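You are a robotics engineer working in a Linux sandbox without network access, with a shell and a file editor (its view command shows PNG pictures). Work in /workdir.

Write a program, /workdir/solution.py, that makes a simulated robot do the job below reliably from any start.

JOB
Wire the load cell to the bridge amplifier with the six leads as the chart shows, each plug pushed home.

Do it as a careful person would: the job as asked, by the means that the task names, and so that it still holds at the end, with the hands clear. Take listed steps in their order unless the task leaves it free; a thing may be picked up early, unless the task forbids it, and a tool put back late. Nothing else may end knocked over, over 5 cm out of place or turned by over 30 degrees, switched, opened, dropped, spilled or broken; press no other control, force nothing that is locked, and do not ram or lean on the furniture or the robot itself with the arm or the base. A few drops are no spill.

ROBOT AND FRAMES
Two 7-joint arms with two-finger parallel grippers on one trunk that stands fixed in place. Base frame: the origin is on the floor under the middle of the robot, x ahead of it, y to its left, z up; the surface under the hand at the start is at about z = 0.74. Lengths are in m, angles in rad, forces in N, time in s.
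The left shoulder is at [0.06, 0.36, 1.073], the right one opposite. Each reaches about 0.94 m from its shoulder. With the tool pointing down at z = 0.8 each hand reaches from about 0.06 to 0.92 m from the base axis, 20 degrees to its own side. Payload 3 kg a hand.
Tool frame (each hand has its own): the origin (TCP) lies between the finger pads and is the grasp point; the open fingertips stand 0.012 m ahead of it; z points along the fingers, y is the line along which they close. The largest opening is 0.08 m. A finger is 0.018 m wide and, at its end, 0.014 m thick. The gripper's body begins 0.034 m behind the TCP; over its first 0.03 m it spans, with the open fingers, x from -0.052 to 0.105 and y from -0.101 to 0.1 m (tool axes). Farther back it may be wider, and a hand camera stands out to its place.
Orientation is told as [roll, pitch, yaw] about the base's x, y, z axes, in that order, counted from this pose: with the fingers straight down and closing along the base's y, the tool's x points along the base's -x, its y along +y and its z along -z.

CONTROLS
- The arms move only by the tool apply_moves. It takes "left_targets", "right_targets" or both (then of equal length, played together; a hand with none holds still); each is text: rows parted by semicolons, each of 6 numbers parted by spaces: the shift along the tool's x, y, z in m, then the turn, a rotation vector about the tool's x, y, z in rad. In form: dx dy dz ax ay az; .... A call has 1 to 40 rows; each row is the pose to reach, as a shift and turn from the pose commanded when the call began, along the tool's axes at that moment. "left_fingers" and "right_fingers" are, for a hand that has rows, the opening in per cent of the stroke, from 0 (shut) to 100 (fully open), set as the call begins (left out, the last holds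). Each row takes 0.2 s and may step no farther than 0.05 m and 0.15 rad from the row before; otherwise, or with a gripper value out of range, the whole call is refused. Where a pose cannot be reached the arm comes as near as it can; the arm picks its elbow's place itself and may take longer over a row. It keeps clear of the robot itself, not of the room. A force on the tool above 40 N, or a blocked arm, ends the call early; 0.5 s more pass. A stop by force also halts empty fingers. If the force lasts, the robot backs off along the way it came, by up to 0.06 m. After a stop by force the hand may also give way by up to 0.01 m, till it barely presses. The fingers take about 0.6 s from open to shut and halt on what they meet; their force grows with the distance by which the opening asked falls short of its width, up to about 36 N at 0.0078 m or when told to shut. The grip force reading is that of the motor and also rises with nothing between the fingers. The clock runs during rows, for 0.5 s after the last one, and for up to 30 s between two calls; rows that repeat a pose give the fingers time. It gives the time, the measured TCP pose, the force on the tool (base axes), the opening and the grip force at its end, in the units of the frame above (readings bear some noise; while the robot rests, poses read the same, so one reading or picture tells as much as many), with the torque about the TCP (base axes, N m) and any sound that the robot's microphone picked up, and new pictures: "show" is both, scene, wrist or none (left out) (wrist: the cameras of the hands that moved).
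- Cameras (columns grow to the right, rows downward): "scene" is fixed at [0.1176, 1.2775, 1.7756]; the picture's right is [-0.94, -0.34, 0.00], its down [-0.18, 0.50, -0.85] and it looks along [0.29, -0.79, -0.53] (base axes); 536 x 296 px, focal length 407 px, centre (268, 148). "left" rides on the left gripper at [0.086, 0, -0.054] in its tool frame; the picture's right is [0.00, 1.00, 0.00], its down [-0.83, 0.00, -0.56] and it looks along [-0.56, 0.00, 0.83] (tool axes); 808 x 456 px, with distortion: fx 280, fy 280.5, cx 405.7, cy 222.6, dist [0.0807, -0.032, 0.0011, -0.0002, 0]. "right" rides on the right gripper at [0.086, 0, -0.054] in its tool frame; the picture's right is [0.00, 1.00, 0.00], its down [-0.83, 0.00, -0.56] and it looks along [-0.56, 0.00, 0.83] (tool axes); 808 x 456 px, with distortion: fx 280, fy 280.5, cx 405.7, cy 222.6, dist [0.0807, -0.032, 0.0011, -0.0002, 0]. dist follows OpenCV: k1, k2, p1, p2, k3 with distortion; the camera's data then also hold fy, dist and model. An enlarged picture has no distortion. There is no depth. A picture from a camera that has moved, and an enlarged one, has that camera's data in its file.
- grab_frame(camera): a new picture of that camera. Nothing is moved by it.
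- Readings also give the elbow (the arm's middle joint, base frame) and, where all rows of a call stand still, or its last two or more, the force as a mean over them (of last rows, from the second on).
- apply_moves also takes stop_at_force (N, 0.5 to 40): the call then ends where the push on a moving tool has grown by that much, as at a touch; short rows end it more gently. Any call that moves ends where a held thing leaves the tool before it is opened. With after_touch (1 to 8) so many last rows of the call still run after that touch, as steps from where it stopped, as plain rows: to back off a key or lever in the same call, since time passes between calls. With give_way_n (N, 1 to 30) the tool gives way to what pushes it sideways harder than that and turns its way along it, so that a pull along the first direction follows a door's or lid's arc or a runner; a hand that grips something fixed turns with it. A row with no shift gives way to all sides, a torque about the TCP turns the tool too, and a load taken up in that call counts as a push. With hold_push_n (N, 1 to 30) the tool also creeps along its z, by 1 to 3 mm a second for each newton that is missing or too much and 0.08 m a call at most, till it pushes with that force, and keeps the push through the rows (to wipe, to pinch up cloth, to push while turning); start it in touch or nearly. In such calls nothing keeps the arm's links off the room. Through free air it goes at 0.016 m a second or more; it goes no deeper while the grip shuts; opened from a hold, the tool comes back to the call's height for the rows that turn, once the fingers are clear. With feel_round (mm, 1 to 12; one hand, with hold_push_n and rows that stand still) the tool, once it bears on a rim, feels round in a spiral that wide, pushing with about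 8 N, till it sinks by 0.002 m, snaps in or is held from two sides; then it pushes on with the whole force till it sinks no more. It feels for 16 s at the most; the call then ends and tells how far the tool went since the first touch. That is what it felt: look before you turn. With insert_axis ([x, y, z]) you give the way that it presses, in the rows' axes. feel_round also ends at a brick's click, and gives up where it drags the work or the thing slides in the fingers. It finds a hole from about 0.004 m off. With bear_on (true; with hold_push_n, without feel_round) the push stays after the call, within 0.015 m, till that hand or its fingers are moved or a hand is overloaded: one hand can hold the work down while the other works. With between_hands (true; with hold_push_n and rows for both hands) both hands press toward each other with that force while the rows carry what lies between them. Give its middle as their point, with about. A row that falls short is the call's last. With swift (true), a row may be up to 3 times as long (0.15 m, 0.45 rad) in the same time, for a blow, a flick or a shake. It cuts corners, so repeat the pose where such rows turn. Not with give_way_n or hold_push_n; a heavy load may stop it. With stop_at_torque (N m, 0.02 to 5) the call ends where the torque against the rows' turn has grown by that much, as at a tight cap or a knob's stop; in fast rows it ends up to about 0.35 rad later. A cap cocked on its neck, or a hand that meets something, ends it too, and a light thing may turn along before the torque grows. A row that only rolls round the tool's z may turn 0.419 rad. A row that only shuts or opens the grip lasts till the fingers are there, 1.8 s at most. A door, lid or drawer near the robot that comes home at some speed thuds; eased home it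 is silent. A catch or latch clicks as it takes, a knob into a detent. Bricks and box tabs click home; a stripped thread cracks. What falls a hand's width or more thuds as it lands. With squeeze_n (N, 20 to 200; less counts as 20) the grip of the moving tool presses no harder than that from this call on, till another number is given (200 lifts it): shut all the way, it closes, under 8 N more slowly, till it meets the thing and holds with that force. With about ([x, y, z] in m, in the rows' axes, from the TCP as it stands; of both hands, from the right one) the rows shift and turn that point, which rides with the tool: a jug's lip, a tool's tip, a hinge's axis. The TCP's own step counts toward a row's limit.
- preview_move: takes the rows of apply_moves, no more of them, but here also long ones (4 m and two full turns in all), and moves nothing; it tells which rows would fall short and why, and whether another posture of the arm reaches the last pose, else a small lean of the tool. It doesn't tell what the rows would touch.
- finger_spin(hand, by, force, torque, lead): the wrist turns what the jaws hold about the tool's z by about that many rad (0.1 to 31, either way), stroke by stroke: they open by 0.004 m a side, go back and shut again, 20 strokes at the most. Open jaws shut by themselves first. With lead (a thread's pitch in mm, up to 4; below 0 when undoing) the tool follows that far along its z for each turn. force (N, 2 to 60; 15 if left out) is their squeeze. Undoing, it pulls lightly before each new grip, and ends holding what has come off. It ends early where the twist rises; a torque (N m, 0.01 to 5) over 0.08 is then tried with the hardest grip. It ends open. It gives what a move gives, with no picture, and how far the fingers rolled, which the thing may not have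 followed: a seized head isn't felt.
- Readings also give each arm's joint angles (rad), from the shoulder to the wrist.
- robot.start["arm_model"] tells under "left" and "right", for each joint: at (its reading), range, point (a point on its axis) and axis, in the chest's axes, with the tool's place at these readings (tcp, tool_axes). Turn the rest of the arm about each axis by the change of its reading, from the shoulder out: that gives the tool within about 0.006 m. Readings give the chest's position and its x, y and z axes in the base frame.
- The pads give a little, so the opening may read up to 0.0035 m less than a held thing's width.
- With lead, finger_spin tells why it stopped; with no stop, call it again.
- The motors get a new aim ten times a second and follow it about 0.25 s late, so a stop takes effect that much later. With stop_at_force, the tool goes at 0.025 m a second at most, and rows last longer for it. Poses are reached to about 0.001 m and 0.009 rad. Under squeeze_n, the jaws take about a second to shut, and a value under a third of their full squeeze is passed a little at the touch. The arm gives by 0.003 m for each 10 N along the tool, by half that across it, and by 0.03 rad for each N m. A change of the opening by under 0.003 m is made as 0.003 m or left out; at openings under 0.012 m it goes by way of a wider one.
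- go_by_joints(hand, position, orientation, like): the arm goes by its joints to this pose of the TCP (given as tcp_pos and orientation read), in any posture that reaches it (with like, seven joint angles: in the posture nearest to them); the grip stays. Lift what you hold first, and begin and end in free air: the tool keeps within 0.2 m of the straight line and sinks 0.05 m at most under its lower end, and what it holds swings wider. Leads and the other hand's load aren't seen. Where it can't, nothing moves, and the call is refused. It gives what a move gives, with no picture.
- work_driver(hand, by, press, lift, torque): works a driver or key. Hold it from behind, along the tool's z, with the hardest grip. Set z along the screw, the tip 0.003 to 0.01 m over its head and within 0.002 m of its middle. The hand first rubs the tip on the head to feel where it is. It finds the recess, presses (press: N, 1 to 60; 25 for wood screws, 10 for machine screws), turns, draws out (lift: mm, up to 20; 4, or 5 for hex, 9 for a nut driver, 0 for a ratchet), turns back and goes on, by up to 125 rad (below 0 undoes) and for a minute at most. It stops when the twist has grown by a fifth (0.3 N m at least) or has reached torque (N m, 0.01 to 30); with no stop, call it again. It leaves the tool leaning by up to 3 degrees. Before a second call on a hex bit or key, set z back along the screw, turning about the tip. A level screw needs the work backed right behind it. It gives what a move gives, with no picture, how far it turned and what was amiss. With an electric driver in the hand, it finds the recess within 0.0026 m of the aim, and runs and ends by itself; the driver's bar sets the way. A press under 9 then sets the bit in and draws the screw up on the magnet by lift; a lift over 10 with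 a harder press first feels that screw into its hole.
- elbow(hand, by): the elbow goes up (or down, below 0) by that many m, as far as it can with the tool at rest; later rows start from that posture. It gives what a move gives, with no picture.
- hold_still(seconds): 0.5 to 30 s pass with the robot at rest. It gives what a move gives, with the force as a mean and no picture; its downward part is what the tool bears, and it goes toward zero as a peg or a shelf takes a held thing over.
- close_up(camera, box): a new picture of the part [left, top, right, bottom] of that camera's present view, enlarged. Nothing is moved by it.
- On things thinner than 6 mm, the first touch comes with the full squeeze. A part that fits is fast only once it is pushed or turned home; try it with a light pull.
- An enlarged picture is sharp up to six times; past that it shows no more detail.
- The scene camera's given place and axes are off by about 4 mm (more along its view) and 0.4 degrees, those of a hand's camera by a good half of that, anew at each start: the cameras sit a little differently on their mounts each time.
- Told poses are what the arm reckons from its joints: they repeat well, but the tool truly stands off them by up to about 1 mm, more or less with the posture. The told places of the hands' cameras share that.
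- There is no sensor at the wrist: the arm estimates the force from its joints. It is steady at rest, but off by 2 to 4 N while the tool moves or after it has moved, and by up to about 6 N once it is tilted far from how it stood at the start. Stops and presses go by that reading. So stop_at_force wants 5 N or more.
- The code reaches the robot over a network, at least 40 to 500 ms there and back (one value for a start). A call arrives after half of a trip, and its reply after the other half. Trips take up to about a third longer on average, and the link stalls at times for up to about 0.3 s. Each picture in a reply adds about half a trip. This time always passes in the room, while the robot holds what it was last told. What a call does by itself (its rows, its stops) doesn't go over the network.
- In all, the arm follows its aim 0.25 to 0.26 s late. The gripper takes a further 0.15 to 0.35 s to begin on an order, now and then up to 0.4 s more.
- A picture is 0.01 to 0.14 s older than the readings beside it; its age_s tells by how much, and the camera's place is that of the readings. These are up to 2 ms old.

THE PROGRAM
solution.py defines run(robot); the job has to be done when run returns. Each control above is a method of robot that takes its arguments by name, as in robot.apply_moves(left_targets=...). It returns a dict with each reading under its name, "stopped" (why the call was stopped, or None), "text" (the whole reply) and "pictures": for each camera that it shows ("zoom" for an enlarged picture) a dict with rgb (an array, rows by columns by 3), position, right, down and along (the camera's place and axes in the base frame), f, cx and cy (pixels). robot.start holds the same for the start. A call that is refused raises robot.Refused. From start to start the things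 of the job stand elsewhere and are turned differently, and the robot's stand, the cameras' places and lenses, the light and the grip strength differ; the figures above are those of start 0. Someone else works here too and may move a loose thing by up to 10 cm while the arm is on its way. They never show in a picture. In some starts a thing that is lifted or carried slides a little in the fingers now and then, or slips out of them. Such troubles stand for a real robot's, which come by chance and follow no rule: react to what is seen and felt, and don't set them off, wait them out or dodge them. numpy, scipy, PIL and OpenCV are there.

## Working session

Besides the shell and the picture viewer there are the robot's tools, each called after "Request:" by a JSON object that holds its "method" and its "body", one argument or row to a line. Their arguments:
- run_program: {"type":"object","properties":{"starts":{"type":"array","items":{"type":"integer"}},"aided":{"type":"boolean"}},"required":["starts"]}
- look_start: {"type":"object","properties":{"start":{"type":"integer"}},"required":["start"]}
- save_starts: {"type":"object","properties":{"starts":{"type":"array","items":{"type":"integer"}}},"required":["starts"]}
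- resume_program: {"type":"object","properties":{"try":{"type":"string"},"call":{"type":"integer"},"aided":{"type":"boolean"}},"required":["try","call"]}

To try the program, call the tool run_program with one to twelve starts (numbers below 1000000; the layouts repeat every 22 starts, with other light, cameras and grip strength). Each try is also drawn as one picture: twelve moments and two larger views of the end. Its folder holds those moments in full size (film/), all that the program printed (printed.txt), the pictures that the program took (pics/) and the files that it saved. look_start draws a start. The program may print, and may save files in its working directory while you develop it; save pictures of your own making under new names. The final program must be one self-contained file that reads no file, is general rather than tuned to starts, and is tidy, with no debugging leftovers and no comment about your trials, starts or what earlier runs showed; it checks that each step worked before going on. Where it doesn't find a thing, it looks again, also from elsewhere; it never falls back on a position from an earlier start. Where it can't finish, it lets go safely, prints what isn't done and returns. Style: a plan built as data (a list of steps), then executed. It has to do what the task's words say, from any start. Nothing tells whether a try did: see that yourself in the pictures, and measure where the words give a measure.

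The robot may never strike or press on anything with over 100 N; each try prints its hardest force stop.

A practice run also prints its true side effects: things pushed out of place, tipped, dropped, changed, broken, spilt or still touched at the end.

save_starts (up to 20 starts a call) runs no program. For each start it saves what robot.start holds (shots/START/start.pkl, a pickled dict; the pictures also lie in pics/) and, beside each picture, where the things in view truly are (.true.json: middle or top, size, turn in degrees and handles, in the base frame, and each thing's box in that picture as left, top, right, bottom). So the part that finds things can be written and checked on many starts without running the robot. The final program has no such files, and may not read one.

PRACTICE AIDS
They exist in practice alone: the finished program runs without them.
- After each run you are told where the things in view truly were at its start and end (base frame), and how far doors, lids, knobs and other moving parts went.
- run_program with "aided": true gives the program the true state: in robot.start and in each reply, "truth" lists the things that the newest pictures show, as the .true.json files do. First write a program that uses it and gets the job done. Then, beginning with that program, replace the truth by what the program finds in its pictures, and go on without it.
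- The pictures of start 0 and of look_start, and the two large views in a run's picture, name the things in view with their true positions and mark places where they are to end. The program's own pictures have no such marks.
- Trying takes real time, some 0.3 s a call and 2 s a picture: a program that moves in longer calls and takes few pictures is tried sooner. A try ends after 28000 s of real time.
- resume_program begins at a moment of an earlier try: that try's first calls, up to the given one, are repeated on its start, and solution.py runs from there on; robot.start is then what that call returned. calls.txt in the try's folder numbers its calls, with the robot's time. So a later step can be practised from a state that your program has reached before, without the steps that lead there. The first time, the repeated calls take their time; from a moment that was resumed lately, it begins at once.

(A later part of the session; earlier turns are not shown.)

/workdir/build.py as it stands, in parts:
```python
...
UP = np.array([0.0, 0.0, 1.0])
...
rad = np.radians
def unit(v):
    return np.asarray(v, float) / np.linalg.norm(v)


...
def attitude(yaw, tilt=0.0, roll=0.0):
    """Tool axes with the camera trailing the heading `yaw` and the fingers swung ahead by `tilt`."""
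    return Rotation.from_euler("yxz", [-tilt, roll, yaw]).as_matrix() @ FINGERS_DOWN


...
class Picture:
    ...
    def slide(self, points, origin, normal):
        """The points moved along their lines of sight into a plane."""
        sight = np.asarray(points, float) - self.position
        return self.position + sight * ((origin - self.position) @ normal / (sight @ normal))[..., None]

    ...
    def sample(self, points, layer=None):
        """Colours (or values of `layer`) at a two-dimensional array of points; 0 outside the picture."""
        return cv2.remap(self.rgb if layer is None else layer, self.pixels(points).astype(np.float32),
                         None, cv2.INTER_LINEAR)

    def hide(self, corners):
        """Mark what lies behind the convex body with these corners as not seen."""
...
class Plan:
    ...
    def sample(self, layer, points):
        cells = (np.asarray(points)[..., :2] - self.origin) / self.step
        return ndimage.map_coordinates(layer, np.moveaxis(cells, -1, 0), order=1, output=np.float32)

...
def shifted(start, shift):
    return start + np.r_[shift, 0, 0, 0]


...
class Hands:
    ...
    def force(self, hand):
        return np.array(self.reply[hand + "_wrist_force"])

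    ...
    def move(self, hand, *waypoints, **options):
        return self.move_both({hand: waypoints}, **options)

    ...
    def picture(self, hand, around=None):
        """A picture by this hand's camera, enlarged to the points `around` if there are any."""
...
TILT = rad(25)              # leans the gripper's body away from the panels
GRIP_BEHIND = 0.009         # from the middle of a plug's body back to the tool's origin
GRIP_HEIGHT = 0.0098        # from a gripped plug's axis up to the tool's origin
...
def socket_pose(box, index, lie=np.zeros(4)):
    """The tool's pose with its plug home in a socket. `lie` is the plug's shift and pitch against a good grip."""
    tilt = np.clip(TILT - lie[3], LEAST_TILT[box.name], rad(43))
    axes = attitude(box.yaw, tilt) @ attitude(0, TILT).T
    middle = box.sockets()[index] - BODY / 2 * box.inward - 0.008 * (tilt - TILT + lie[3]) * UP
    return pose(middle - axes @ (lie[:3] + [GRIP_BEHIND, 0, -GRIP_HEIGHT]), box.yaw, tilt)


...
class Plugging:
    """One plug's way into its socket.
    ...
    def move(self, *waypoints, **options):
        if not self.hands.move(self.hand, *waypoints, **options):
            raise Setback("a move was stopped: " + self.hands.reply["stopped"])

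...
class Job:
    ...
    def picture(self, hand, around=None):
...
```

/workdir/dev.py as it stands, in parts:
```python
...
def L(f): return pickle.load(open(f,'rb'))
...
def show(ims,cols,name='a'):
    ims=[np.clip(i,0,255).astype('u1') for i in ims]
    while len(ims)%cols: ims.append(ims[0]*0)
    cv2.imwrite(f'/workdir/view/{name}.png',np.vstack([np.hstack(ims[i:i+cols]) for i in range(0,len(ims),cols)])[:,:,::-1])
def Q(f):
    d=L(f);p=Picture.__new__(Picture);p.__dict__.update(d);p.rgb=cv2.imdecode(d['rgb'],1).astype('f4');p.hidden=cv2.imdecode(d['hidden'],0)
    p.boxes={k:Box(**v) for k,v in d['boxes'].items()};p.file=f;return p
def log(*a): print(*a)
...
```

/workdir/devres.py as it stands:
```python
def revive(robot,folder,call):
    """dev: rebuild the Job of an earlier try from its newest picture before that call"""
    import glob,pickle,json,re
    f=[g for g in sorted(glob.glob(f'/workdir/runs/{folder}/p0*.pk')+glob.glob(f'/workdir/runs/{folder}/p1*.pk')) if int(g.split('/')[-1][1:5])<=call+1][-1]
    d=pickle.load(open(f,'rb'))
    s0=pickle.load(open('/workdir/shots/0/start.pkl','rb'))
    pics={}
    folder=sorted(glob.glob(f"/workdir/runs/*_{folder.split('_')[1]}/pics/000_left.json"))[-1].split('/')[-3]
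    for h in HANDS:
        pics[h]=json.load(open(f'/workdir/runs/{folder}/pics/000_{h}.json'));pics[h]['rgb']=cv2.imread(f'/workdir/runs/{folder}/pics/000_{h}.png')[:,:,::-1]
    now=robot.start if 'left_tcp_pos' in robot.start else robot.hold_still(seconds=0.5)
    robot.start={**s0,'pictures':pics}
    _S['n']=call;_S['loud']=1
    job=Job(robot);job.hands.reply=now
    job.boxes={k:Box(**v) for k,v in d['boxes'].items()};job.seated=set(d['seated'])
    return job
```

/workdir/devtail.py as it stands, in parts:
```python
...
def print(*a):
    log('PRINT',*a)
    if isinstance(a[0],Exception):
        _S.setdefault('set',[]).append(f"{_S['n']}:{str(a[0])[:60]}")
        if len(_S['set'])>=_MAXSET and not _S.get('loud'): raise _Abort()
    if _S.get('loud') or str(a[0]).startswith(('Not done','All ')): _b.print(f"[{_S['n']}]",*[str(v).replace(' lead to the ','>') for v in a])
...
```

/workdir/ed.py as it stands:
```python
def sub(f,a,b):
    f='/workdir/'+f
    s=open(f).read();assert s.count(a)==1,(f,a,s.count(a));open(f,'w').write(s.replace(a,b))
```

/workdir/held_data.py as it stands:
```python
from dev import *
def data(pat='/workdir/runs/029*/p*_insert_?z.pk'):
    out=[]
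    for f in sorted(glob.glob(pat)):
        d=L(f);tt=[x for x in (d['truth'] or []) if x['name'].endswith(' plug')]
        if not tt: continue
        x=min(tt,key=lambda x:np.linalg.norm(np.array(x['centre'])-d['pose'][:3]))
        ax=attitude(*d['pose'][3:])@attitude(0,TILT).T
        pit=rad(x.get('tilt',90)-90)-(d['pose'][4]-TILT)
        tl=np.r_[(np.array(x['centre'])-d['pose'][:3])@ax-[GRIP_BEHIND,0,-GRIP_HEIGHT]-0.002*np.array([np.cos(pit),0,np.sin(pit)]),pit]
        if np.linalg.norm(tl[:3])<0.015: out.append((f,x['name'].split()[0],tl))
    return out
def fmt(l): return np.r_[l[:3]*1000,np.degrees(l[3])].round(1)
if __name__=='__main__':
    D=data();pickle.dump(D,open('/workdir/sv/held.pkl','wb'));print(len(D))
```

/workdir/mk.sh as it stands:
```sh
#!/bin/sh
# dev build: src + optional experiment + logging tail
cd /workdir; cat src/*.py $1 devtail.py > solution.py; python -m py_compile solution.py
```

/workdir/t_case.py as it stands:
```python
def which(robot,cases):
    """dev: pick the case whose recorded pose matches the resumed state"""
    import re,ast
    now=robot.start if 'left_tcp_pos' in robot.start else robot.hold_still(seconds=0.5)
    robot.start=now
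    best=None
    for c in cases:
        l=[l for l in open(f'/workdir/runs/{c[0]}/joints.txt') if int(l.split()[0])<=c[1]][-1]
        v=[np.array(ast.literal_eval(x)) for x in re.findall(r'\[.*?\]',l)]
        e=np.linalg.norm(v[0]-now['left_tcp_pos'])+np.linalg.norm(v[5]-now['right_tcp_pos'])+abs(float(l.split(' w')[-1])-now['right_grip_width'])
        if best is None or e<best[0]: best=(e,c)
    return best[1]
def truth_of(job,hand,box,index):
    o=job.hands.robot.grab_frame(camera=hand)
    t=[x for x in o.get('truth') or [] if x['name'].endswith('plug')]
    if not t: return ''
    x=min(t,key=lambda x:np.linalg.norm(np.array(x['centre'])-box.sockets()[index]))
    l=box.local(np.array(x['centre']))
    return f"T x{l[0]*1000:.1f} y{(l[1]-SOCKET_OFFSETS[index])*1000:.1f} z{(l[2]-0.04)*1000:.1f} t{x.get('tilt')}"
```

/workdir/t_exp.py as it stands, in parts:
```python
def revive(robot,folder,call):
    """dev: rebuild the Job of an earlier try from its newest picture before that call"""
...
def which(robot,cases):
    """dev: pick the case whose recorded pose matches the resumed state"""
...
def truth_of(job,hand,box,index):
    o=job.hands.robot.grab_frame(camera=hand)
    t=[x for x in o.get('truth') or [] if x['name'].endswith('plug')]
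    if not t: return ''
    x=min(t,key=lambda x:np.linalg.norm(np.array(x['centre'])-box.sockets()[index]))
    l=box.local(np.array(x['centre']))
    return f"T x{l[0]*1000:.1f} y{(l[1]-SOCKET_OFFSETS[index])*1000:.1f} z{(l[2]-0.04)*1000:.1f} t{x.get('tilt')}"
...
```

```bash
cd /workdir && python bt.py 041_start2 r 157 167; echo; python bt.py 041_start6 r 155 164; echo;  python bt.py 041_start21 r 114 122; echo; python bt.py 041_start20 l 694 699; echo; python bt.py 041_start20 r 240 258;  echo; python bt.py 041_start16 l 387 402
```

```text
157 [-2.7  0.3 -1.6] [-0.  -2.5  0.5] F [ 1.6 -0.8 -2.5] 0.0107
158 [-2.3  0.1  0.3] [-0.1 -5.8  0.2] F [-2.  -1.1 -1.5] 0.0107
159 [-2.3  0.1  0.4] [ 0.1 -5.9  0.3] F [-2.8 -1.4  1.6] 0.0107
160 [-2.3  0.2  0.2] [-0.  -5.7  0.3] F [-2.4 -1.7  3. ] 0.0107
161 [-2.4  0.2 -0.1] [-0.1 -5.3  0.2] F [-8.5 -2.3  5.9] 0.0107
162 [-2.5  0.4 -0.2] [-0.1 -5.   0.2] F [-10.3  -1.5   7.5] 0.0107
163 [-2.2  0.4 -0.5] [-0.2 -4.6  0.2] F [-14.   -2.1  12.2] 0.0107
164 [-2.   0.5 -0.5] [-0.1 -4.5  0.1] F [-13.5  -1.   13.3] 0.0107
165 [-1.7  0.3 -0.6] [-0.3 -4.2  0.1] F [-17.   -3.5  18.9] 0.0107
166 [-1.6  0.2 -1. ] [-0.2 -3.7  0.1] F [-16.1  -2.2  16. ] 0.0107
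167 [-1.2  0.2 -1.6] [-0.2 -3.  -0.1] F [ 0.  0. -1.] 0.0107

155 [-2.5  0.   0.3] [-0.4 -5.4 -0.2] F [-2.9 -0.5  5.5] 0.0107
156 [-2.5  0.1  0.2] [-0.4 -5.2 -0.2] F [-4.3 -0.8  8.5] 0.0107
157 [-2.1  0.1  0. ] [-0.5 -4.8 -0.2] F [-8.2 -2.  10.5] 0.0107
158 [-1.8  0.3 -0.4] [-0.4 -4.5 -0.1] F [-12.7  -2.3  13.7] 0.0107
159 [-1.6  0.3 -0.5] [-0.4 -4.3 -0.1] F [-13.3  -2.5  14.9] 0.0107
160 [-1.3  0.4 -0.7] [-0.4 -3.9  0. ] F [-14.3  -2.8  18.6] 0.0107
161 [-0.5  0.6 -0.9] [-0.2 -3.3  0.1] F [-17.5  -1.7  18.9] 0.0107
162 [-0.1  0.7 -1.1] [-0.3 -2.8  0.1] F [-15.2  -1.7  18.7] 0.0107
163 [ 0.4  0.5 -1.3] [-0.2 -2.3  0.2] F [-17.5  -2.2  18.6] 0.0107
164 [ 0.6  0.4 -1.5] [-0.3 -2.1  0.1] F [-4.2  0.2  2.7] 0.0107

114 [-2.6  0.7  0.3] [-0.2 -5.7 -0.1] F [-6.3  1.8  3.6] 0.0108
115 [-2.6  0.7  0.2] [-0.2 -5.6 -0.1] F [-7.3  1.8  5.2] 0.0108
116 [-2.7  0.7 -0.1] [-0.1 -5.3  0.1] F [-8.7  0.8  8.6] 0.0108
117 [-2.9  0.8 -0.5] [-0.1 -4.8  0.1] F [-14.5  -0.2  11.2] 0.0108
118 [-2.9  0.8 -0.8] [-0.1 -4.4  0.1] F [-13.1   1.3  14.7] 0.0108
119 [-2.7  0.8 -1.3] [-0.2 -3.9  0.2] F [-16.9  -2.3  13.5] 0.0108
120 [-2.3  0.8 -1.3] [-0.2 -3.7  0.2] F [-20.2   0.5  18.8] 0.0108
121 [-1.7  0.6 -1.3] [-0.2 -3.6  0.2] F [-20.3  -4.1  19.4] 0.0108
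122 [-1.6  0.6 -1.6] [-0.2 -3.1  0.3] F [-2.8 -0.2 -0.2] 0.0108

694 [-1.9  0.3 -0.7] [-0.1 -2.3  0. ] F [1.4 0.1 0.6] 0.0106
695 [-1.6  0.3  1. ] [-0.2 -5.6  0.1] F [ 0.3  0.3 -0.4] 0.0106
696 [-1.6  0.3  0.9] [-0.1 -5.5  0.1] F [-1.5  2.   1.7] 0.0106
697 [-1.5 -0.1  0.8] [ 0.2 -5.4 -0.1] F [-15.7   9.2   8.2] 0.0106
698 [ 0.8 -0.1  0.8] [ 0.1 -4.9 -0.1] F [-17.3  12.8  10.2] 0.0106
699 [ 4.2 -0.7  0.4] [ 0.  -4.  -0.4] F [2.6 1.3 1.2] 0.0106

240 [-2.9  1.1 -1.5] [-0.  -2.5  0. ] F [-0.8  2.2  1.8] 0.0106
241 [-2.4  1.2  0.3] [ 0.1 -5.9  0.1] F [0.2 3.4 1.3] 0.0106
242 [-2.4  1.2  0.1] [ 0.1 -5.7  0.2] F [-0.9  2.9  4.2] 0.0106
243 [-2.4  1.2 -0. ] [ 0.1 -5.5  0.1] F [-1.3  3.3  5.2] 0.0106
244 [-2.5  1.3 -0.2] [ 0.  -5.3  0.1] F [-6.6  2.1  9.7] 0.0106
245 [-2.3  1.3 -0.9] [ 0.  -4.8  0.1] F [-5.8  2.   9.8] 0.0106
246 [-2.2  1.3 -1.1] [-0.1 -4.5  0.1] F [-9.8 -1.  13. ] 0.0106
247 [-1.9  1.4 -1.3] [-0.2 -4.1  0.2] F [-15.1  -2.5  20.4] 0.0106
248 [-1.6  1.2 -1.6] [-0.2 -3.7  0.2] F [-13.6   1.9  17.2] 0.0106
249 [-1.1  1.2 -2.1] [-0.2 -2.9  0.2] F [-15.6  -1.6  15.9] 0.0104
250 [-0.8  1.3 -2.3] [-0.3 -2.5  0.3] F [-19.8   1.   16.7] 0.0106
251 [-0.5  1.2 -2.4] [-0.3 -2.3  0.3] F [-18.7  -2.2  21.9] 0.0106
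252 [-0.   1.  -2.4] [-0.3 -1.9  0.4] F [-18.   -0.3  19.6] 0.0106
253 [ 0.2  1.  -2.5] [-0.2 -1.6  0.5] F [-15.6  -0.6  18.2] 0.0106
254 [ 0.2  1.  -2.7] [-0.2 -1.   0.4] F [-19.1  -0.6  18.9] 0.0106
255 [ 0.2  1.1 -2.9] [-0.2 -0.5  0.1] F [-18.1  -1.1  19.3] 0.0106
256 [ 1.1  0.9 -4.3] [-0.2  0.4  0.3] F [-18.6  -0.3  18.3] 0.0106
257 [ 1.5  0.8 -5. ] [-0.2  1.3  0.4] F [-15.6  -0.1  16.9] 0.0106
258 [ 1.7  0.8 -5.3] [-0.1  1.9  0.2] F [-16.5   0.5  16.7] 0.0106

387 [-2.1 -0.1  0.8] [ 0.1 -6.   0. ] F [-5.7  2.   3.1] 0.0106
388 [-2.2 -0.1  0.8] [ 0.  -6.   0.2] F [-6.5  1.7  5.5] 0.0106
389 [-2.2 -0.3  0.7] [ 0.3 -5.8  0. ] F [-11.2   5.4   9.8] 0.0106
390 [-2.1 -0.4  0.6] [ 0.3 -5.8  0. ] F [-13.3   5.2  11.3] 0.0106
391 [-2.1 -0.4  0.6] [ 0.2 -5.7 -0.1] F [-14.1   6.3  14.6] 0.0106
392 [-1.6 -0.4  0.1] [ 0.3 -5.  -0.2] F [-17.9   6.5  15.3] 0.0109
393 [-1.4 -0.3 -0.1] [ 0.2 -4.7 -0.1] F [-22.   10.6  19.7] 0.0109
394 [-1.3 -0.3 -0.6] [ 0.2 -4.1 -0.1] F [-20.5   8.5  16.9] 0.0109
395 [-1.1 -0.3 -1.4] [ 0.3 -3.2 -0.2] F [-14.4   4.6  16.1] 0.0109
396 [-0.8 -0.4 -1.9] [ 0.2 -2.5 -0.1] F [-17.5   6.7  17.5] 0.0109
397 [-0.7 -0.6 -2.2] [ 0.3 -2.  -0.2] F [-22.2   8.3  17.5] 0.0109
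398 [-0.7 -0.5 -2.6] [ 0.2 -1.6 -0.1] F [-22.8  10.9  18.2] 0.0109
399 [-0.5 -0.4 -2.9] [ 0.1 -1.1  0. ] F [-22.    9.1  18.2] 0.0109
400 [-0.5 -0.2 -3. ] [ 0.3 -0.6  0.1] F [-6.9  2.9  2.8] 0.0106
401 [-0.5 -0.2 -3. ] [0.4 0.1 0. ] F [-10.5   4.1   6. ] 0.0106
402 [-0.6 -0.2 -3.1] [ 0.4  0.7 -0.1] F [-15.4   6.    7.3] 0.0106
```

```bash
cd /workdir && cat > t_roll.py <<'E'
CASES=[('041_start2',33,'right','cell',2,[2.8,-0.1,0.6,0]),('041_start5',110,'left','cell',2,[4,0.5,0.3,1.6]),('041_start20',461,'left','cell',1,[3,-0.2,0.1,-0.1])]
def state(p,end):
    A=np.array([p.box.inward,p.box.leftward,UP])
    miss=A@(end-p.pose)[:3];push=A@(p.unloaded-p.hands.force(p.hand))
    return A,miss,push,f"{miss[0]*1000:.1f},{-miss[1]*1000:.1f},{-miss[2]*1000:.1f}:{push[0]:.0f},{push[1]:.0f},{push[2]:.0f}"
def rolled(p,start,angle):
    arm=start[:3]-p.socket
    return np.r_[p.socket+Rotation.from_rotvec(angle*p.box.inward).apply(arm),start[3],start[4],start[5]+angle]
def run(robot):
    folder,call,hand,name,index,lie=which(robot,CASES)
    job=revive(robot,folder,call);box=job.boxes[name]
    p=Plugging(job.hands,hand,box,index)
    end=socket_pose(box,index,np.r_[np.array(lie[:3])/1000,rad(lie[3])]);T=[]
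    for _ in range(22):
        A,miss,push,s=state(p,end);T.append(s)
        if p.snapped: break
        dx=0.002 if push[0]<5 else np.clip((9-push[0])*0.0004,-0.001,0.0015)
        to=shifted(p.pose,np.array([dx,-0.0002*push[1]*(push[0]>5),0.6*(miss[2]+0.0003)+0.25*dx*(push[0]>6)])@A)
        if miss[0]<0.0055:
            T.append('R');p.move(*[rolled(p,to,rad(a)) for a in (5,10,12,10,5,0,-5,-10,-12,-10,-5,0)])
        else: p.move(to)
    print(*T,p.snapped)
    print(truth_of(job,hand,box,index))
E
cat devres.py t_case.py t_roll.py > t_exp.py && ./mk.sh t_exp.py
```

```text
(no output)
```

Request:
{"method": "resume_program", "body": {
  "try": "041_start2",
  "call": 33,
  "aided": true
}}

```text
start 2: the program ran to its end; ended at 86 s after 11 calls; force stops 0; side effects: lc green lead a is still touched; picture: runs/045_start2/film.png
truly, at the start (base frame, m): red lead middle [0.674, 0.193, 0.742]; red plug middle [0.64, 0.331, 0.746], turned 26.0 degrees; red plug middle [0.686, 0.335, 0.746], turned -179.0 degrees; blue lead middle [0.546, -0.29, 0.742]; blue plug middle [0.544, -0.149, 0.746], turned 10.0 degrees; blue plug middle [0.589, -0.155, 0.746], turned 168.0 degrees; green lead middle [0.663, -0.084, 0.742]; green plug middle [0.62, 0.051, 0.746], turned -176.0 degrees; green plug middle [0.666, 0.058, 0.746], turned -177.0 degrees; white lead middle [0.651, -0.378, 0.742]; white plug middle [0.619, -0.24, 0.746], turned 180.0 degrees; white plug middle [0.665, -0.237, 0.746], turned 178.0 degrees; yellow lead middle [0.505, 0.222, 0.742]; yellow plug middle [0.437, 0.347, 0.746], turned -173.0 degrees; yellow plug middle [0.481, 0.362, 0.746], turned 25.0 degrees; black lead middle [0.481, -0.077, 0.742]
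truly, at the end (base frame, m): red lead middle [0.674, 0.193, 0.742]; red plug middle [0.64, 0.331, 0.746], turned 26.0 degrees; red plug middle [0.686, 0.335, 0.746], turned 179.0 degrees; blue lead middle [0.546, -0.29, 0.742]; blue plug middle [0.544, -0.149, 0.746], turned 10.0 degrees; blue plug middle [0.589, -0.155, 0.746], turned 168.0 degrees; green lead middle [0.555, 0.159, 0.748]; green plug middle [0.712, 0.168, 0.78], turned -78.0 degrees; green plug middle [0.606, 0.008, 0.746], turned -132.0 degrees; white lead middle [0.651, -0.378, 0.742]; white plug middle [0.619, -0.24, 0.746], turned 180.0 degrees; white plug middle [0.665, -0.237, 0.746], turned 178.0 degrees; yellow lead middle [0.5, 0.221, 0.742]; yellow plug middle [0.437, 0.346, 0.746], turned 17.0 degrees; yellow plug middle [0.481, 0.362, 0.746], turned 32.0 degrees; black lead middle [0.481, -0.077, 0.742]
[43] 11.1,-0.3,0.3:0,0,0 9.6,-0.2,0.1:1,0,0 7.9,0.1,0.2:4,2,0 7.2,-0.1,0.4:6,2,0 5.3,-0.2,0.2:4,1,1 R 2.8,-0.2,0.3:5,2,0 R 2.0,0.1,-0.1:4,4,0 R 1.0,-0.2,0.2:8,2,-1 R -0.1,-0.4,0.5:5,2,0 R -1.3,-0.4,0.2:6,2,3 R -2.5,-0.3,0.3:5,1,3 True
[44] T x-12.4 y-0.0 z0.0 t91
0 seated 1 0 None
```

```bash
cd /workdir && cp -r src src_v4
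cat > /tmp/h1.py <<'E'
from held_data import *
import re
D=data('/workdir/runs/041*/p*_lie_?z.pk')
print(len(D))
out=[]
for f,c,tl in D:
    n=int(f.split('/')[-1][1:5]);side=glob.glob(f.rsplit('/',1)[0]+f'/p{n-1:04d}_lie_?z.pk')
    l=[l for l in open(f.rsplit('/',1)[0]+'/log.txt') if l.startswith(f'[{n} ') and ' lie ' in l]
    if side and l:
        out.append((f,side[0],c,tl))
        e=np.array([float(x) for x in re.search(r'lie \[(.*?)\]',l[0]).group(1).split()])
        if abs(e[3]-np.degrees(tl[3]))>2 or abs(tl[3])>rad(2.5): print(f.split('/')[-2][4:],n,c,fmt(tl),e,l[0].split()[-1])
pickle.dump(out,open('/workdir/sv/side.pkl','wb'));print(len(out))
ims=[cv2.resize(Q(s).rgb,(330,230)) for f,s,c,tl in out[::4][:16]]
print(Q(out[0][1]).rgb.shape)
show(ims,4)
E
python /tmp/h1.py
```

```text
66
start10 259 blue [ 1.3 -0.2 -0.6 -0.2] [ 0.   0.2  1.3 -5.4] 0.6851
start13 195 white [ 4.1 -0.9  0.8  0.3] [-2.5  0.3 -0.1 -7.6] 0.6417
start16 93 green [ 2.4 -0.4  0.6  4.1] [ -1.2  -0.6  -0.9 -10.2] 0.6078
start16 105 green [1.9 0.2 0.1 4.9] [1.5 0.7 0.9 3.5] 0.6866
start16 137 white [-2.4  0.  -0.1  2.9] [-1. -0. -1.  2.] 0.7856
start16 175 white [ 0.5  0.8 -1.   3. ] [ 1.   0.3 -1.2  2.2] 0.7877
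start16 657 yellow [ 1.8 -0.2 -0.3  2.9] [1.8 0.2 0.9 2.1] 0.7659
start2 264 white [ 1.6  0.2 -0.5  1.2] [ 0.8  0.4  1.6 -8.2] 0.6335
start20 404 blue [ 1.4  0.3 -0.7  4. ] [ 1.2 -0.1 -0.8  3.5] 0.8219
start20 643 red [-1.5  0.4 -0.7  3.6] [-0.8  0.4 -0.9  2.8] 0.8748
start21 227 white [-3.2 -0.3  0.1  0.5] [  0.    0.4   0.3 -14.8] 0.4985
start21 331 blue [2.1 0.  0.2 0.8] [ 0.  -0.5  1.4 -8.8] 0.6525
start21 345 blue [ 2.3  0.1 -0.6 -6.3] [ 2.8 -0.4 -1.3 -6.3] 0.7276
start21 632 yellow [ 1.1 -0.4 -0.1  0.2] [ -0.8  -0.4  -1.6 -12.9] 0.5716
start5 105 green [ 4.3 -0.1 -0.5  3.1] [4.  0.5 0.3 1.6] 0.7186
start6 79 green [ 4.5  0.4 -1.   0.9] [ 0.2  0.5  1.  -5.3] 0.7079
start6 130 white [ 1.3 -0.5  0.2 -0.1] [ 1.  -0.8  2.4 -8.6] 0.608
start6 330 blue [-2.6  0.2  0.9 -5.2] [-1.5  0.1  0.3 -6.1] 0.7929
start9 109 green [0.7 0.6 0.2 0.1] [ 0.5 -0.6  1.6 -8. ] 0.6438
start9 125 green [ 1.  -0.3 -1.1 -6.1] [  0.2  -0.2   0.3 -11.6] 0.6735
start9 137 green [ 0.8  0.2 -1.5 -4. ] [ 0.8  0.2 -0.9 -4.4] 0.7189
66
(455, 808, 3)
```

View /workdir/view/a.png

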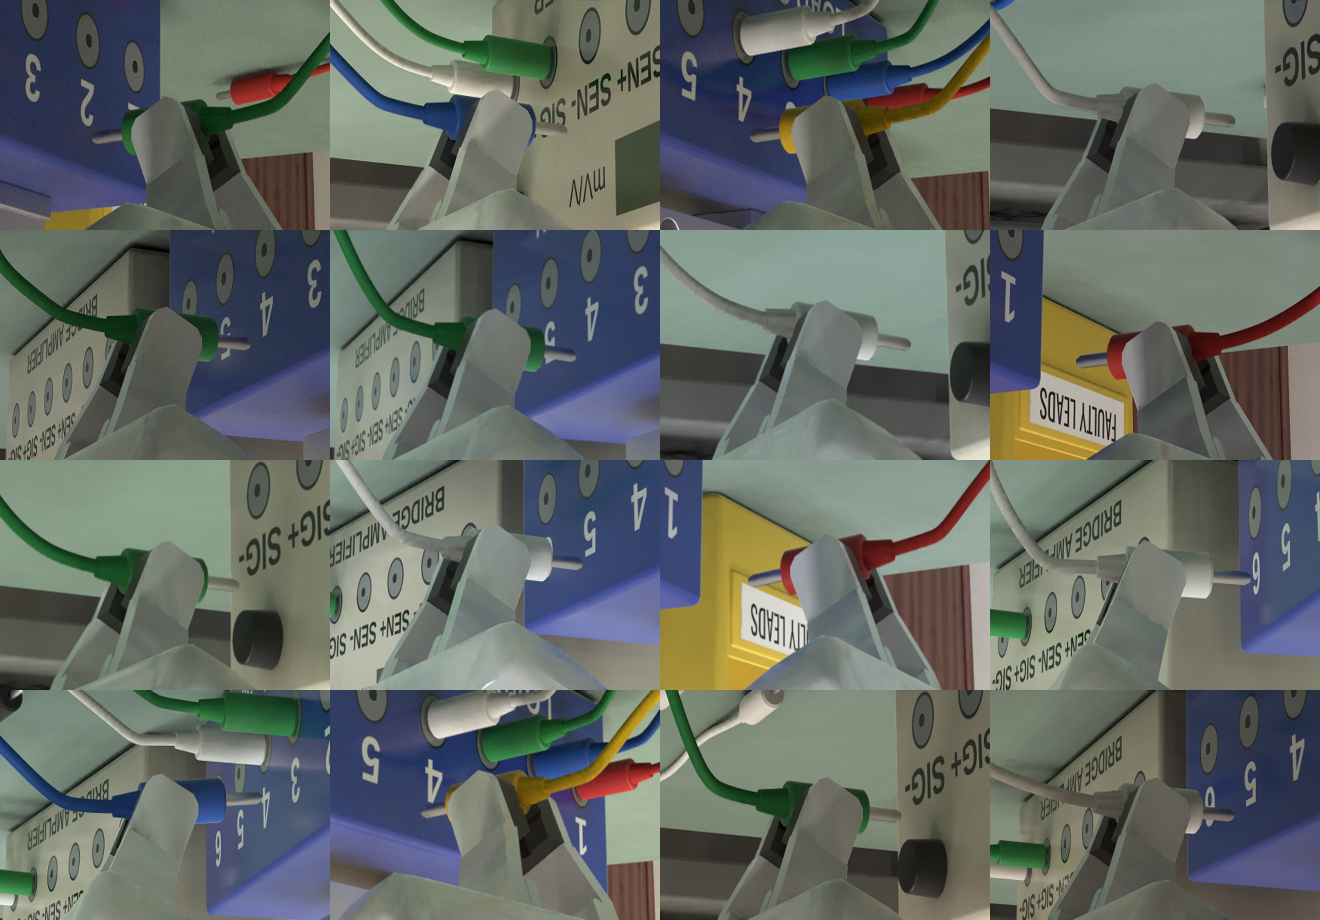

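```bash
cd /workdir && cat > /tmp/h2.py <<'E'
from held_data import *
S=L('/workdir/sv/side.pkl')
acc={1:[],-1:[]};st=0.0001
xs=np.arange(0.03,-0.035,-st);zs=np.arange(-0.028,0.02,st)
for f,s,c,tl in S:
    d=L(f);p=Q(s);ax=attitude(*d['pose'][3:]);eye=(p.position-d['pose'][:3])@ax;side=int(np.sign(eye[1]))
    g=np.stack(np.broadcast_arrays(xs[None,:],side*(d['opening']/2+0.014),zs[:,None]),-1)
    im=p.sample(d['pose'][:3]+g@ax.T);acc[side].append((im,eye))
ims=[]
for side in acc:
    print(side,len(acc[side]),np.mean([e for i,e in acc[side]],0),np.std([e for i,e in acc[side]],0))
    for im in (acc[side][0][0],acc[side][9][0]):
        im=(im*1.4).clip(0,255).astype('u1').copy()
        for x in np.arange(-0.03,0.031,0.005):
            for z in np.arange(-0.025,0.02,0.005):
                cv2.circle(im,(int(round((xs[0]-x)/st)),int(round((z-zs[0])/st))),4 if abs(x)+abs(z)<1e-6 else 1,(255,0,255),-1)
        ims.append(im)
show(ims,2)
E
python /tmp/h2.py
```

```text
1 47 [ 0.0889  0.3325 -0.1193] [0.0264 0.0113 0.0125]
-1 19 [ 0.1063 -0.3228 -0.1262] [0.021  0.0142 0.009 ]
```

View /workdir/view/a.png

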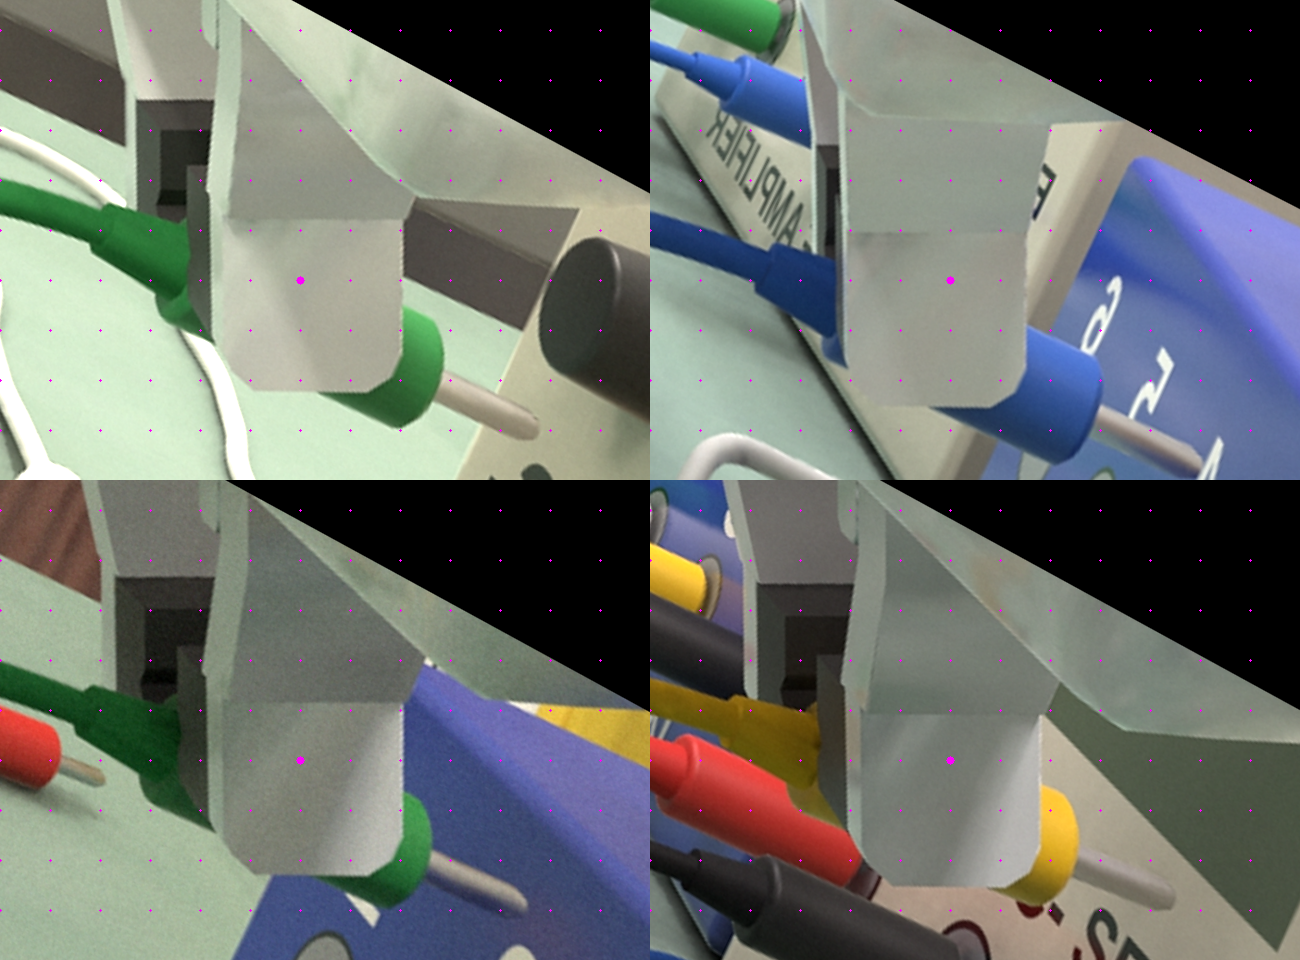

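```bash
cd /workdir && cat > src/65_held.py <<'E'
# ---------------------------------------------------------------- a plug between the fingers

# The outline of a fingertip's outer face (tool x and z), and a plug's profile (place along it and radius).
FINGERTIP = 0.001 * np.array([(-8.9, -5), (-8.9, 8.8), (-8.4, 10.5), (-5.6, 12), (5.6, 12), (8.4, 10.5), (8.9, 8.8), (8.9, -5)])
PROFILE = 0.001 * np.r_[np.linspace((18, 2), (27, 2), 8), np.linspace((-13, 6), (13, 6), 16), np.linspace((-16, 3.85), (-23.5, 2.7), 8)]


def outline_contrast(picture, points, normals, shifts):
    """How plainly the picture has edges along an outline, for each of its shifts."""
    moved = points + shifts[:, None]
    inner, outer = (np.log(picture.sample(moved + gap * normals) + 12) for gap in (-0.0003, 0.0003))
    contrast = np.tanh(np.linalg.norm(inner - outer, axis=-1) / 0.3)
    return np.where(picture.sample(moved, picture.hidden) > 0, 0.45, contrast).mean(1)


def spread(first, second, reaches, step):
    """Shifts on a grid along two directions."""
    a, b = np.meshgrid(*(np.arange(-reach, reach + step / 2, step) for reach in reaches))
    return a.reshape(-1, 1) * first + b.reshape(-1, 1) * second


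def plug_outline(middle, axis, eye):
    """Points and outward normals along the outline of a plug as it is seen from `eye`."""
    across = unit(np.cross(axis, middle - eye))
    near = unit(np.cross(axis, across)) * np.sign(axis @ (eye - middle))
    flanks = np.array([across, -across])[:, None]
    turn = np.linspace(0.7, np.pi - 0.7, 8)[:, None]
    ends = [middle + along * axis + radius * (np.cos(turn) * across + np.sin(turn) * bulge)
            for along, radius, bulge in ((0.0146, 0.0055, near), (0.027, 0.002, axis))]
    points = np.concatenate([*(middle + PROFILE[:, :1] * axis + PROFILE[:, 1:] * flanks), *ends])
    return points, np.concatenate([*np.repeat(flanks, len(PROFILE), 1), *[0.5 * np.cos(turn) * across + axis] * 2])


def held_plug(picture, tool, opening):
    """How a plug lies in the fingers, seen from the side: its shift and pitch against a good grip, and how plainly."""
    picture.rgb = cv2.GaussianBlur(picture.rgb, (0, 0), 1.2)
    axes = attitude(*tool[3:])
    side = np.sign((picture.position - tool[:3]) @ axes[:, 1]) * axes[:, 1]
    tip = tool[:3] + FINGERTIP @ axes[:, ::2].T + (opening / 2 + 0.014) * side
    points = np.linspace(tip[:-1], tip[1:], 8)[1:-1].reshape(-1, 3)
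    normals = np.tile([unit(np.cross(run, side)) for run in np.diff(tip, axis=0)], (6, 1))
    shifts = spread(axes[:, 0], axes[:, 2], (0.004, 0.004), 0.00015)
    picture.position = picture.position - shifts[outline_contrast(picture, points, normals, shifts).argmax()]
    finger = np.r_[tip, tip[[0, -1]] - 0.02 * axes[:, 2]]
    picture.hide(np.concatenate([finger + 0.0006 * (way * axes[:, 0] + axes[:, 2]) - depth * side for way in (1, -1) for depth in (0, 0.014)]))

    ahead, _, up = level = attitude(0, TILT) @ axes.T
    middle = tool[:3] + GRIP_BEHIND * ahead - GRIP_HEIGHT * up
    best = (0, np.zeros(3), 0.0)
    for pitches, reaches, step in ((np.arange(-30, 30.1, 1.2), (0.008, 0.004), 0.0004), (np.arange(-1.5, 1.6, 0.25), (0.0008, 0.0006), 0.0001)):
        shifts = best[1] + spread(ahead, up, reaches, step)
        for pitch in best[2] + rad(pitches):
            outline = plug_outline(middle, np.cos(pitch) * ahead + np.sin(pitch) * up, picture.position)
            scores = outline_contrast(picture, *outline, shifts)
            if scores.max() > best[0]:
                best = scores.max(), shifts[scores.argmax()], pitch
    return np.r_[level @ best[1], best[2]], best[0]


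E
cat > /tmp/h3.py <<'E'
from held_data import *
S=L(sys.argv[1] if len(sys.argv)>1 else '/workdir/sv/side.pkl');E=[];t=time.time();bad=[]
for f,s,c,tl in S:
    d=L(f);p=Q(s);p0=p.position.copy();p.hidden[:]=0
    l,sc=held_plug(p,d['pose'],d['opening']);e=fmt(l-tl);E.append(np.r_[e,e[2]+0.029*rad(e[3])*1000,sc])
    off=((p0-p.position)@attitude(*d['pose'][3:])*1000).round(1)
    if abs(E[-1][4])>1.2 or abs(e[0])>1.5 or sc<0.6 or abs(e[3])>1.5: print(f.split('/')[-2][4:],f[-14:-10],c,fmt(tl),fmt(l),round(sc,2),off)
E=np.array(E);print(E.mean(0),E.std(0),E[:,-1].min(),(time.time()-t)/len(S))
E
python /tmp/h3.py
```

```text
start1 0063 green [ 1.2 -0.6 -0.1  0.6] [-0.4 -0.  -0.2  0.7] 0.67 [-1.3  0.  -0.7]
start1 0148 white [ 0.  -0.9 -0.  -0.1] [ 1.5 -0.   2.2  0.4] 0.57 [ 1.9  0.  -0.2]
start1 0182 white [1.3 0.  0.2 0.8] [-0.4 -0.   0.5  0.4] 0.61 [-0.7 -0.  -1. ]
start1 0238 blue [-2.6 -0.4 -0.2  0. ] [-3.3  0.  -0.4 -2.7] 0.61 [-0.1 -0.  -1.1]
start1 0291 blue [ 1.5  0.3 -1.2 -0. ] [-0.2 -0.  -0.3  0.2] 0.68 [-1.4  0.  -0.1]
start1 0415 red [ 0.8 -0.4  0.1  0.9] [-0.8 -0.   0.   0.7] 0.75 [-1.3  0.  -0.3]
start10 0075 green [ 1.9  0.3 -0.4  0.3] [ 0.2 -0.  -0.1  0.2] 0.62 [0.8 0.  0.2]
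start10 0122 white [ 2.2 -0.4 -1.4  0. ] [ 0.3 -0.  -0.4 -0.3] 0.62 [1.7 0.  0.2]
start10 0210 blue [ 1.  -0.3 -0.2  0.2] [-0.5  0.  -0.3  0.9] 0.59 [ 0.8 -0.   0.3]
start10 0259 blue [ 1.3 -0.2 -0.6 -0.2] [ 2.6 -0.   1.1 -0. ] 0.66 [2.3 0.  1.4]
start13 0071 green [ 1.8 -0.7 -0.2  0. ] [-0.1  0.  -1.3  0.7] 0.63 [-1.8 -0.  -2.7]
start13 0103 green [ 1.1 -0.4 -0.5 -0.2] [-1.  -0.  -0.9  0.5] 0.65 [-0.7 -0.  -2.2]
start13 0195 white [ 4.1 -0.9  0.8  0.3] [ 2.  -0.  -0.1  0.5] 0.63 [-0.7  0.  -2.7]
start16 0061 green [1.3 0.5 0.1 1.8] [-0.7 -0.   1.1  0.9] 0.64 [ 0.3 -0.  -0.2]
start16 0093 green [ 2.4 -0.4  0.6  4.1] [ 2.3 -0.   0.7  4.3] 0.56 [ 0.4 -0.  -0.2]
start16 0105 green [1.9 0.2 0.1 4.9] [1.7 0.  0.7 4.8] 0.55 [ 0.6  0.  -0.7]
start16 0137 white [-2.4  0.  -0.1  2.9] [-4.2 -0.   0.   2.6] 0.61 [0.2 0.  0.1]
start16 0175 white [ 0.5  0.8 -1.   3. ] [-0.1  0.  -0.7  2.9] 0.59 [ 0.4 -0.  -0.1]
start16 0229 blue [ 1.6  0.8  0.3 -0.2] [ 0.6 -0.   0.4  0.2] 0.59 [1.1 0.  1.1]
start16 0283 blue [ 1.1 -0.3 -1.3  0. ] [-0.8 -0.  -0.7  0.2] 0.65 [-0.1 -0.  -0.7]
start16 0504 red [ 2.5 -0.6 -0.1 -0.2] [ 0.6  0.  -0.3  0.2] 0.71 [0.5 0.  0.7]
start16 0591 red [ 2.4  0.1 -0.8  1.2] [ 0.7 -0.  -0.4  0.9] 0.73 [0.5 0.  0. ]
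start16 0626 yellow [ 4.8  0.1 -1.7  0.8] [ 2.1 -0.  -1.3  1.4] 0.67 [0.3 0.  0.1]
start16 0657 yellow [ 1.8 -0.2 -0.3  2.9] [  6.   -0.   -1.3 -19.7] 0.6 [0.  0.  0.5]
start2 0028 green [ 2.8 -0.4  0.8  0.9] [0.7 0.  0.1 0.7] 0.67 [-0.5 -0.   0.9]
start2 0135 green [-1.9  0.4  0.9 -0.1] [-3.5  0.   0.8  0.2] 0.61 [-0.4  0.   1.5]
start20 0120 green [ 1.7 -0.2 -0.5  0. ] [  1.4   0.    3.2 -19. ] 0.55 [0.  0.  1.3]
start20 0169 white [ 4.  -0.2 -1.7  0.1] [ 2.3 -0.  -0.7 -0. ] 0.62 [ 0.5 -0.   1.7]
start20 0404 blue [ 1.4  0.3 -0.7  4. ] [  2.    0.    0.4 -16.3] 0.56 [-1.3  0.   3.8]
start21 0379 blue [ 2.1  0.2 -0.2 -0. ] [ 0.5 -0.  -0.7  0.5] 0.62 [-1.   0.  -1.1]
start21 0580 yellow [ 0.2 -0.9  1.   0.1] [ 0.5 -0.  -0.7  0.2] 0.7 [-0.4 -0.  -0.1]
start21 0632 yellow [ 1.1 -0.4 -0.1  0.2] [-0.2  0.   0.   0.7] 0.6 [-0.5 -0.  -0.7]
start21 0644 yellow [ 1.8 -0.6  0.5  1. ] [-0.3  0.   0.1  0.9] 0.58 [-1.3 -0.  -1. ]
start6 0028 green [-1.3 -1.4 -0.2  0.1] [-3.1  0.  -0.4  0.5] 0.66 [-0.4  0.  -0.2]
start6 0079 green [ 4.5  0.4 -1.   0.9] [ 2.8  0.  -0.8  0.5] 0.64 [ 0.1  0.  -0.1]
start6 0130 white [ 1.3 -0.5  0.2 -0.1] [-0.4  0.   0.   0.2] 0.62 [ 0.1 -0.  -0.4]
start6 0219 white [ 1.2 -0.1  0.8  0.1] [-0.8  0.   0.  -0.5] 0.64 [-0.9  0.  -0.6]
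start6 0330 blue [-2.6  0.2  0.9 -5.2] [-4.6 -0.   0.6 -5.8] 0.65 [-0.9 -0.  -0.4]
start9 0058 green [1.5 0.3 1.1 0. ] [-0.7 -0.   0.4 -0. ] 0.62 [-0.7 -0.   1.1]
start9 0125 green [ 1.  -0.3 -1.1 -6.1] [-0.6 -0.  -1.3 -5.8] 0.67 [-0.4  0.   0.5]
start9 0137 green [ 0.8  0.2 -1.5 -4. ] [-0.8  0.  -1.1 -4.3] 0.66 [-0.4  0.   0.6]
[-0.9682  0.1636  0.1439 -0.9    -0.3116  0.6472] [1.2068 0.502  0.7654 4.3476 2.1201 0.0503] 0.5541322827339172 0.949454954176238
```

```bash
cd /workdir && cat > /tmp/h4.py <<'E'
from held_data import *
S=L('/workdir/sv/side.pkl');acc=[];fin=[];st=0.00005
xs=np.arange(-0.030,0.034,st);zs=np.arange(0.010,-0.010,-st)
def grad(im):
    g=np.log(im+12);return np.tanh(np.sqrt(sum((np.gradient(g,axis=a)**2).sum(-1) for a in (0,1)))*25)
for f,s,c,tl in S:
    d=L(f);p=Q(s);p.hidden[:]=0
    l,sc=held_plug(p,d['pose'],d['opening']);e=fmt(l-tl)
    if abs(e[3])>1.5 or e[0]>-0.7: continue
    ax=attitude(*d['pose'][3:]);lv=attitude(0,TILT)@ax.T
    m=d['pose'][:3]+(l[:3]+[GRIP_BEHIND,0,-GRIP_HEIGHT])@lv;a=np.cos(l[3])*lv[0]+np.sin(l[3])*lv[2]
    n=unit(np.cross(a,m-p.position));n*=np.sign(n[2])
    g=m+xs[None,:,None]*a+zs[:,None,None]*n;im=p.sample(g);acc.append(grad(im))
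    if len(acc)==5: ex=im*1.5;pts=plug_outline(m,a,p.position)[0];pts=p.slide(pts,m,np.cross(a,n))-m;P2=np.c_[pts@a,pts@n];hid=p.sample(g,p.hidden)
A=np.repeat(np.mean(acc,0)[...,None],3,-1)*300;ex[hid>0]*=0.7
ims=[A.clip(0,255).astype('u1').copy(),ex.clip(0,255).astype('u1').copy()]
for im in ims:
    for x,z in P2: cv2.circle(im,(int((x-xs[0])/st),int((zs[0]-z)/st)),2,(255,0,0),-1)
    for x in np.arange(-0.03,0.034,0.005): cv2.circle(im,(int((x-xs[0])/st),200),2,(255,0,255),-1)
print(len(acc));show(ims,1)
E
python /tmp/h4.py
```

```text
46
```

View /workdir/view/a.png

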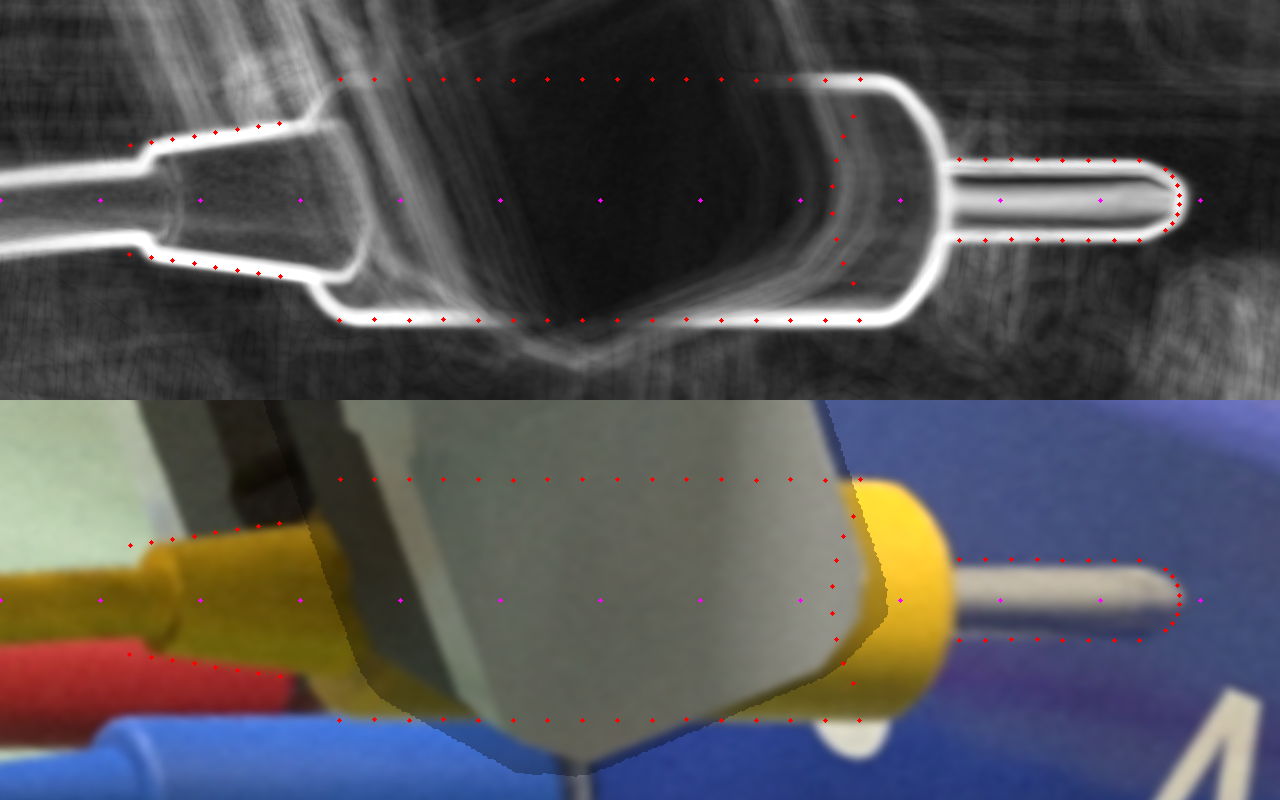

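```bash
cd /workdir && python - <<'E'
from ed import sub
f='src/65_held.py'
sub(f,"PROFILE = 0.001 * np.r_[np.linspace((18, 2), (27, 2), 8), np.linspace((-13, 6), (13, 6), 16), np.linspace((-16, 3.85), (-23.5, 2.7), 8)]",
"PROFILE = 0.001 * np.r_[np.linspace((17.5, 1.85), (26, 1.85), 7), np.linspace((-13.5, 6), (13.5, 6), 16),\n                        np.linspace((-15.7, 3.8), (-22.5, 2.7), 7), [(-24.5, 1.8), (-26, 1.8)]]")
sub(f,"near = unit(np.cross(axis, across)) * np.sign(axis @ (eye - middle))","far = np.cross(across, axis) * np.sign(axis @ (middle - eye))")
sub(f,"((0.0146, 0.0055, near), (0.027, 0.002, axis))","((0.0146, 0.0055, -far), (0.0263, 0.00185, axis))")
sub('held_data.py','-0.002*np','-0.0025*np')
E
python /tmp/h1.py >/dev/null; python /tmp/h3.py
```

```text
start1 0148 white [-0.5 -0.9 -0.  -0.1] [ 1.7 -0.   2.1  0.7] 0.66 [ 1.9  0.  -0.2]
start1 0291 blue [ 1.   0.3 -1.2 -0. ] [ 0.3 -0.  -0.4  0.7] 0.77 [-1.4  0.  -0.1]
start1 0497 yellow [ 1.  -0.6 -1.1  0.2] [ 0.8 -0.  -0.2  0.7] 0.75 [-1.3  0.   0.2]
start10 0259 blue [ 0.8 -0.2 -0.6 -0.2] [1.2 0.  1.  0.2] 0.77 [2.3 0.  1.4]
start20 0404 blue [ 0.9  0.3 -0.8  4. ] [-1.6 -0.   0.2  4.1] 0.61 [-1.3  0.   3.8]
start21 0580 yellow [-0.3 -0.9  1.   0.1] [ 0.3 -0.  -0.7  0.5] 0.72 [-0.4 -0.  -0.1]
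[-0.5955  0.1636  0.0924  0.1985  0.1929  0.7237] [0.6285 0.502  0.6023 0.3756 0.6511 0.0483] 0.605197548866272 0.5200516274481108
```

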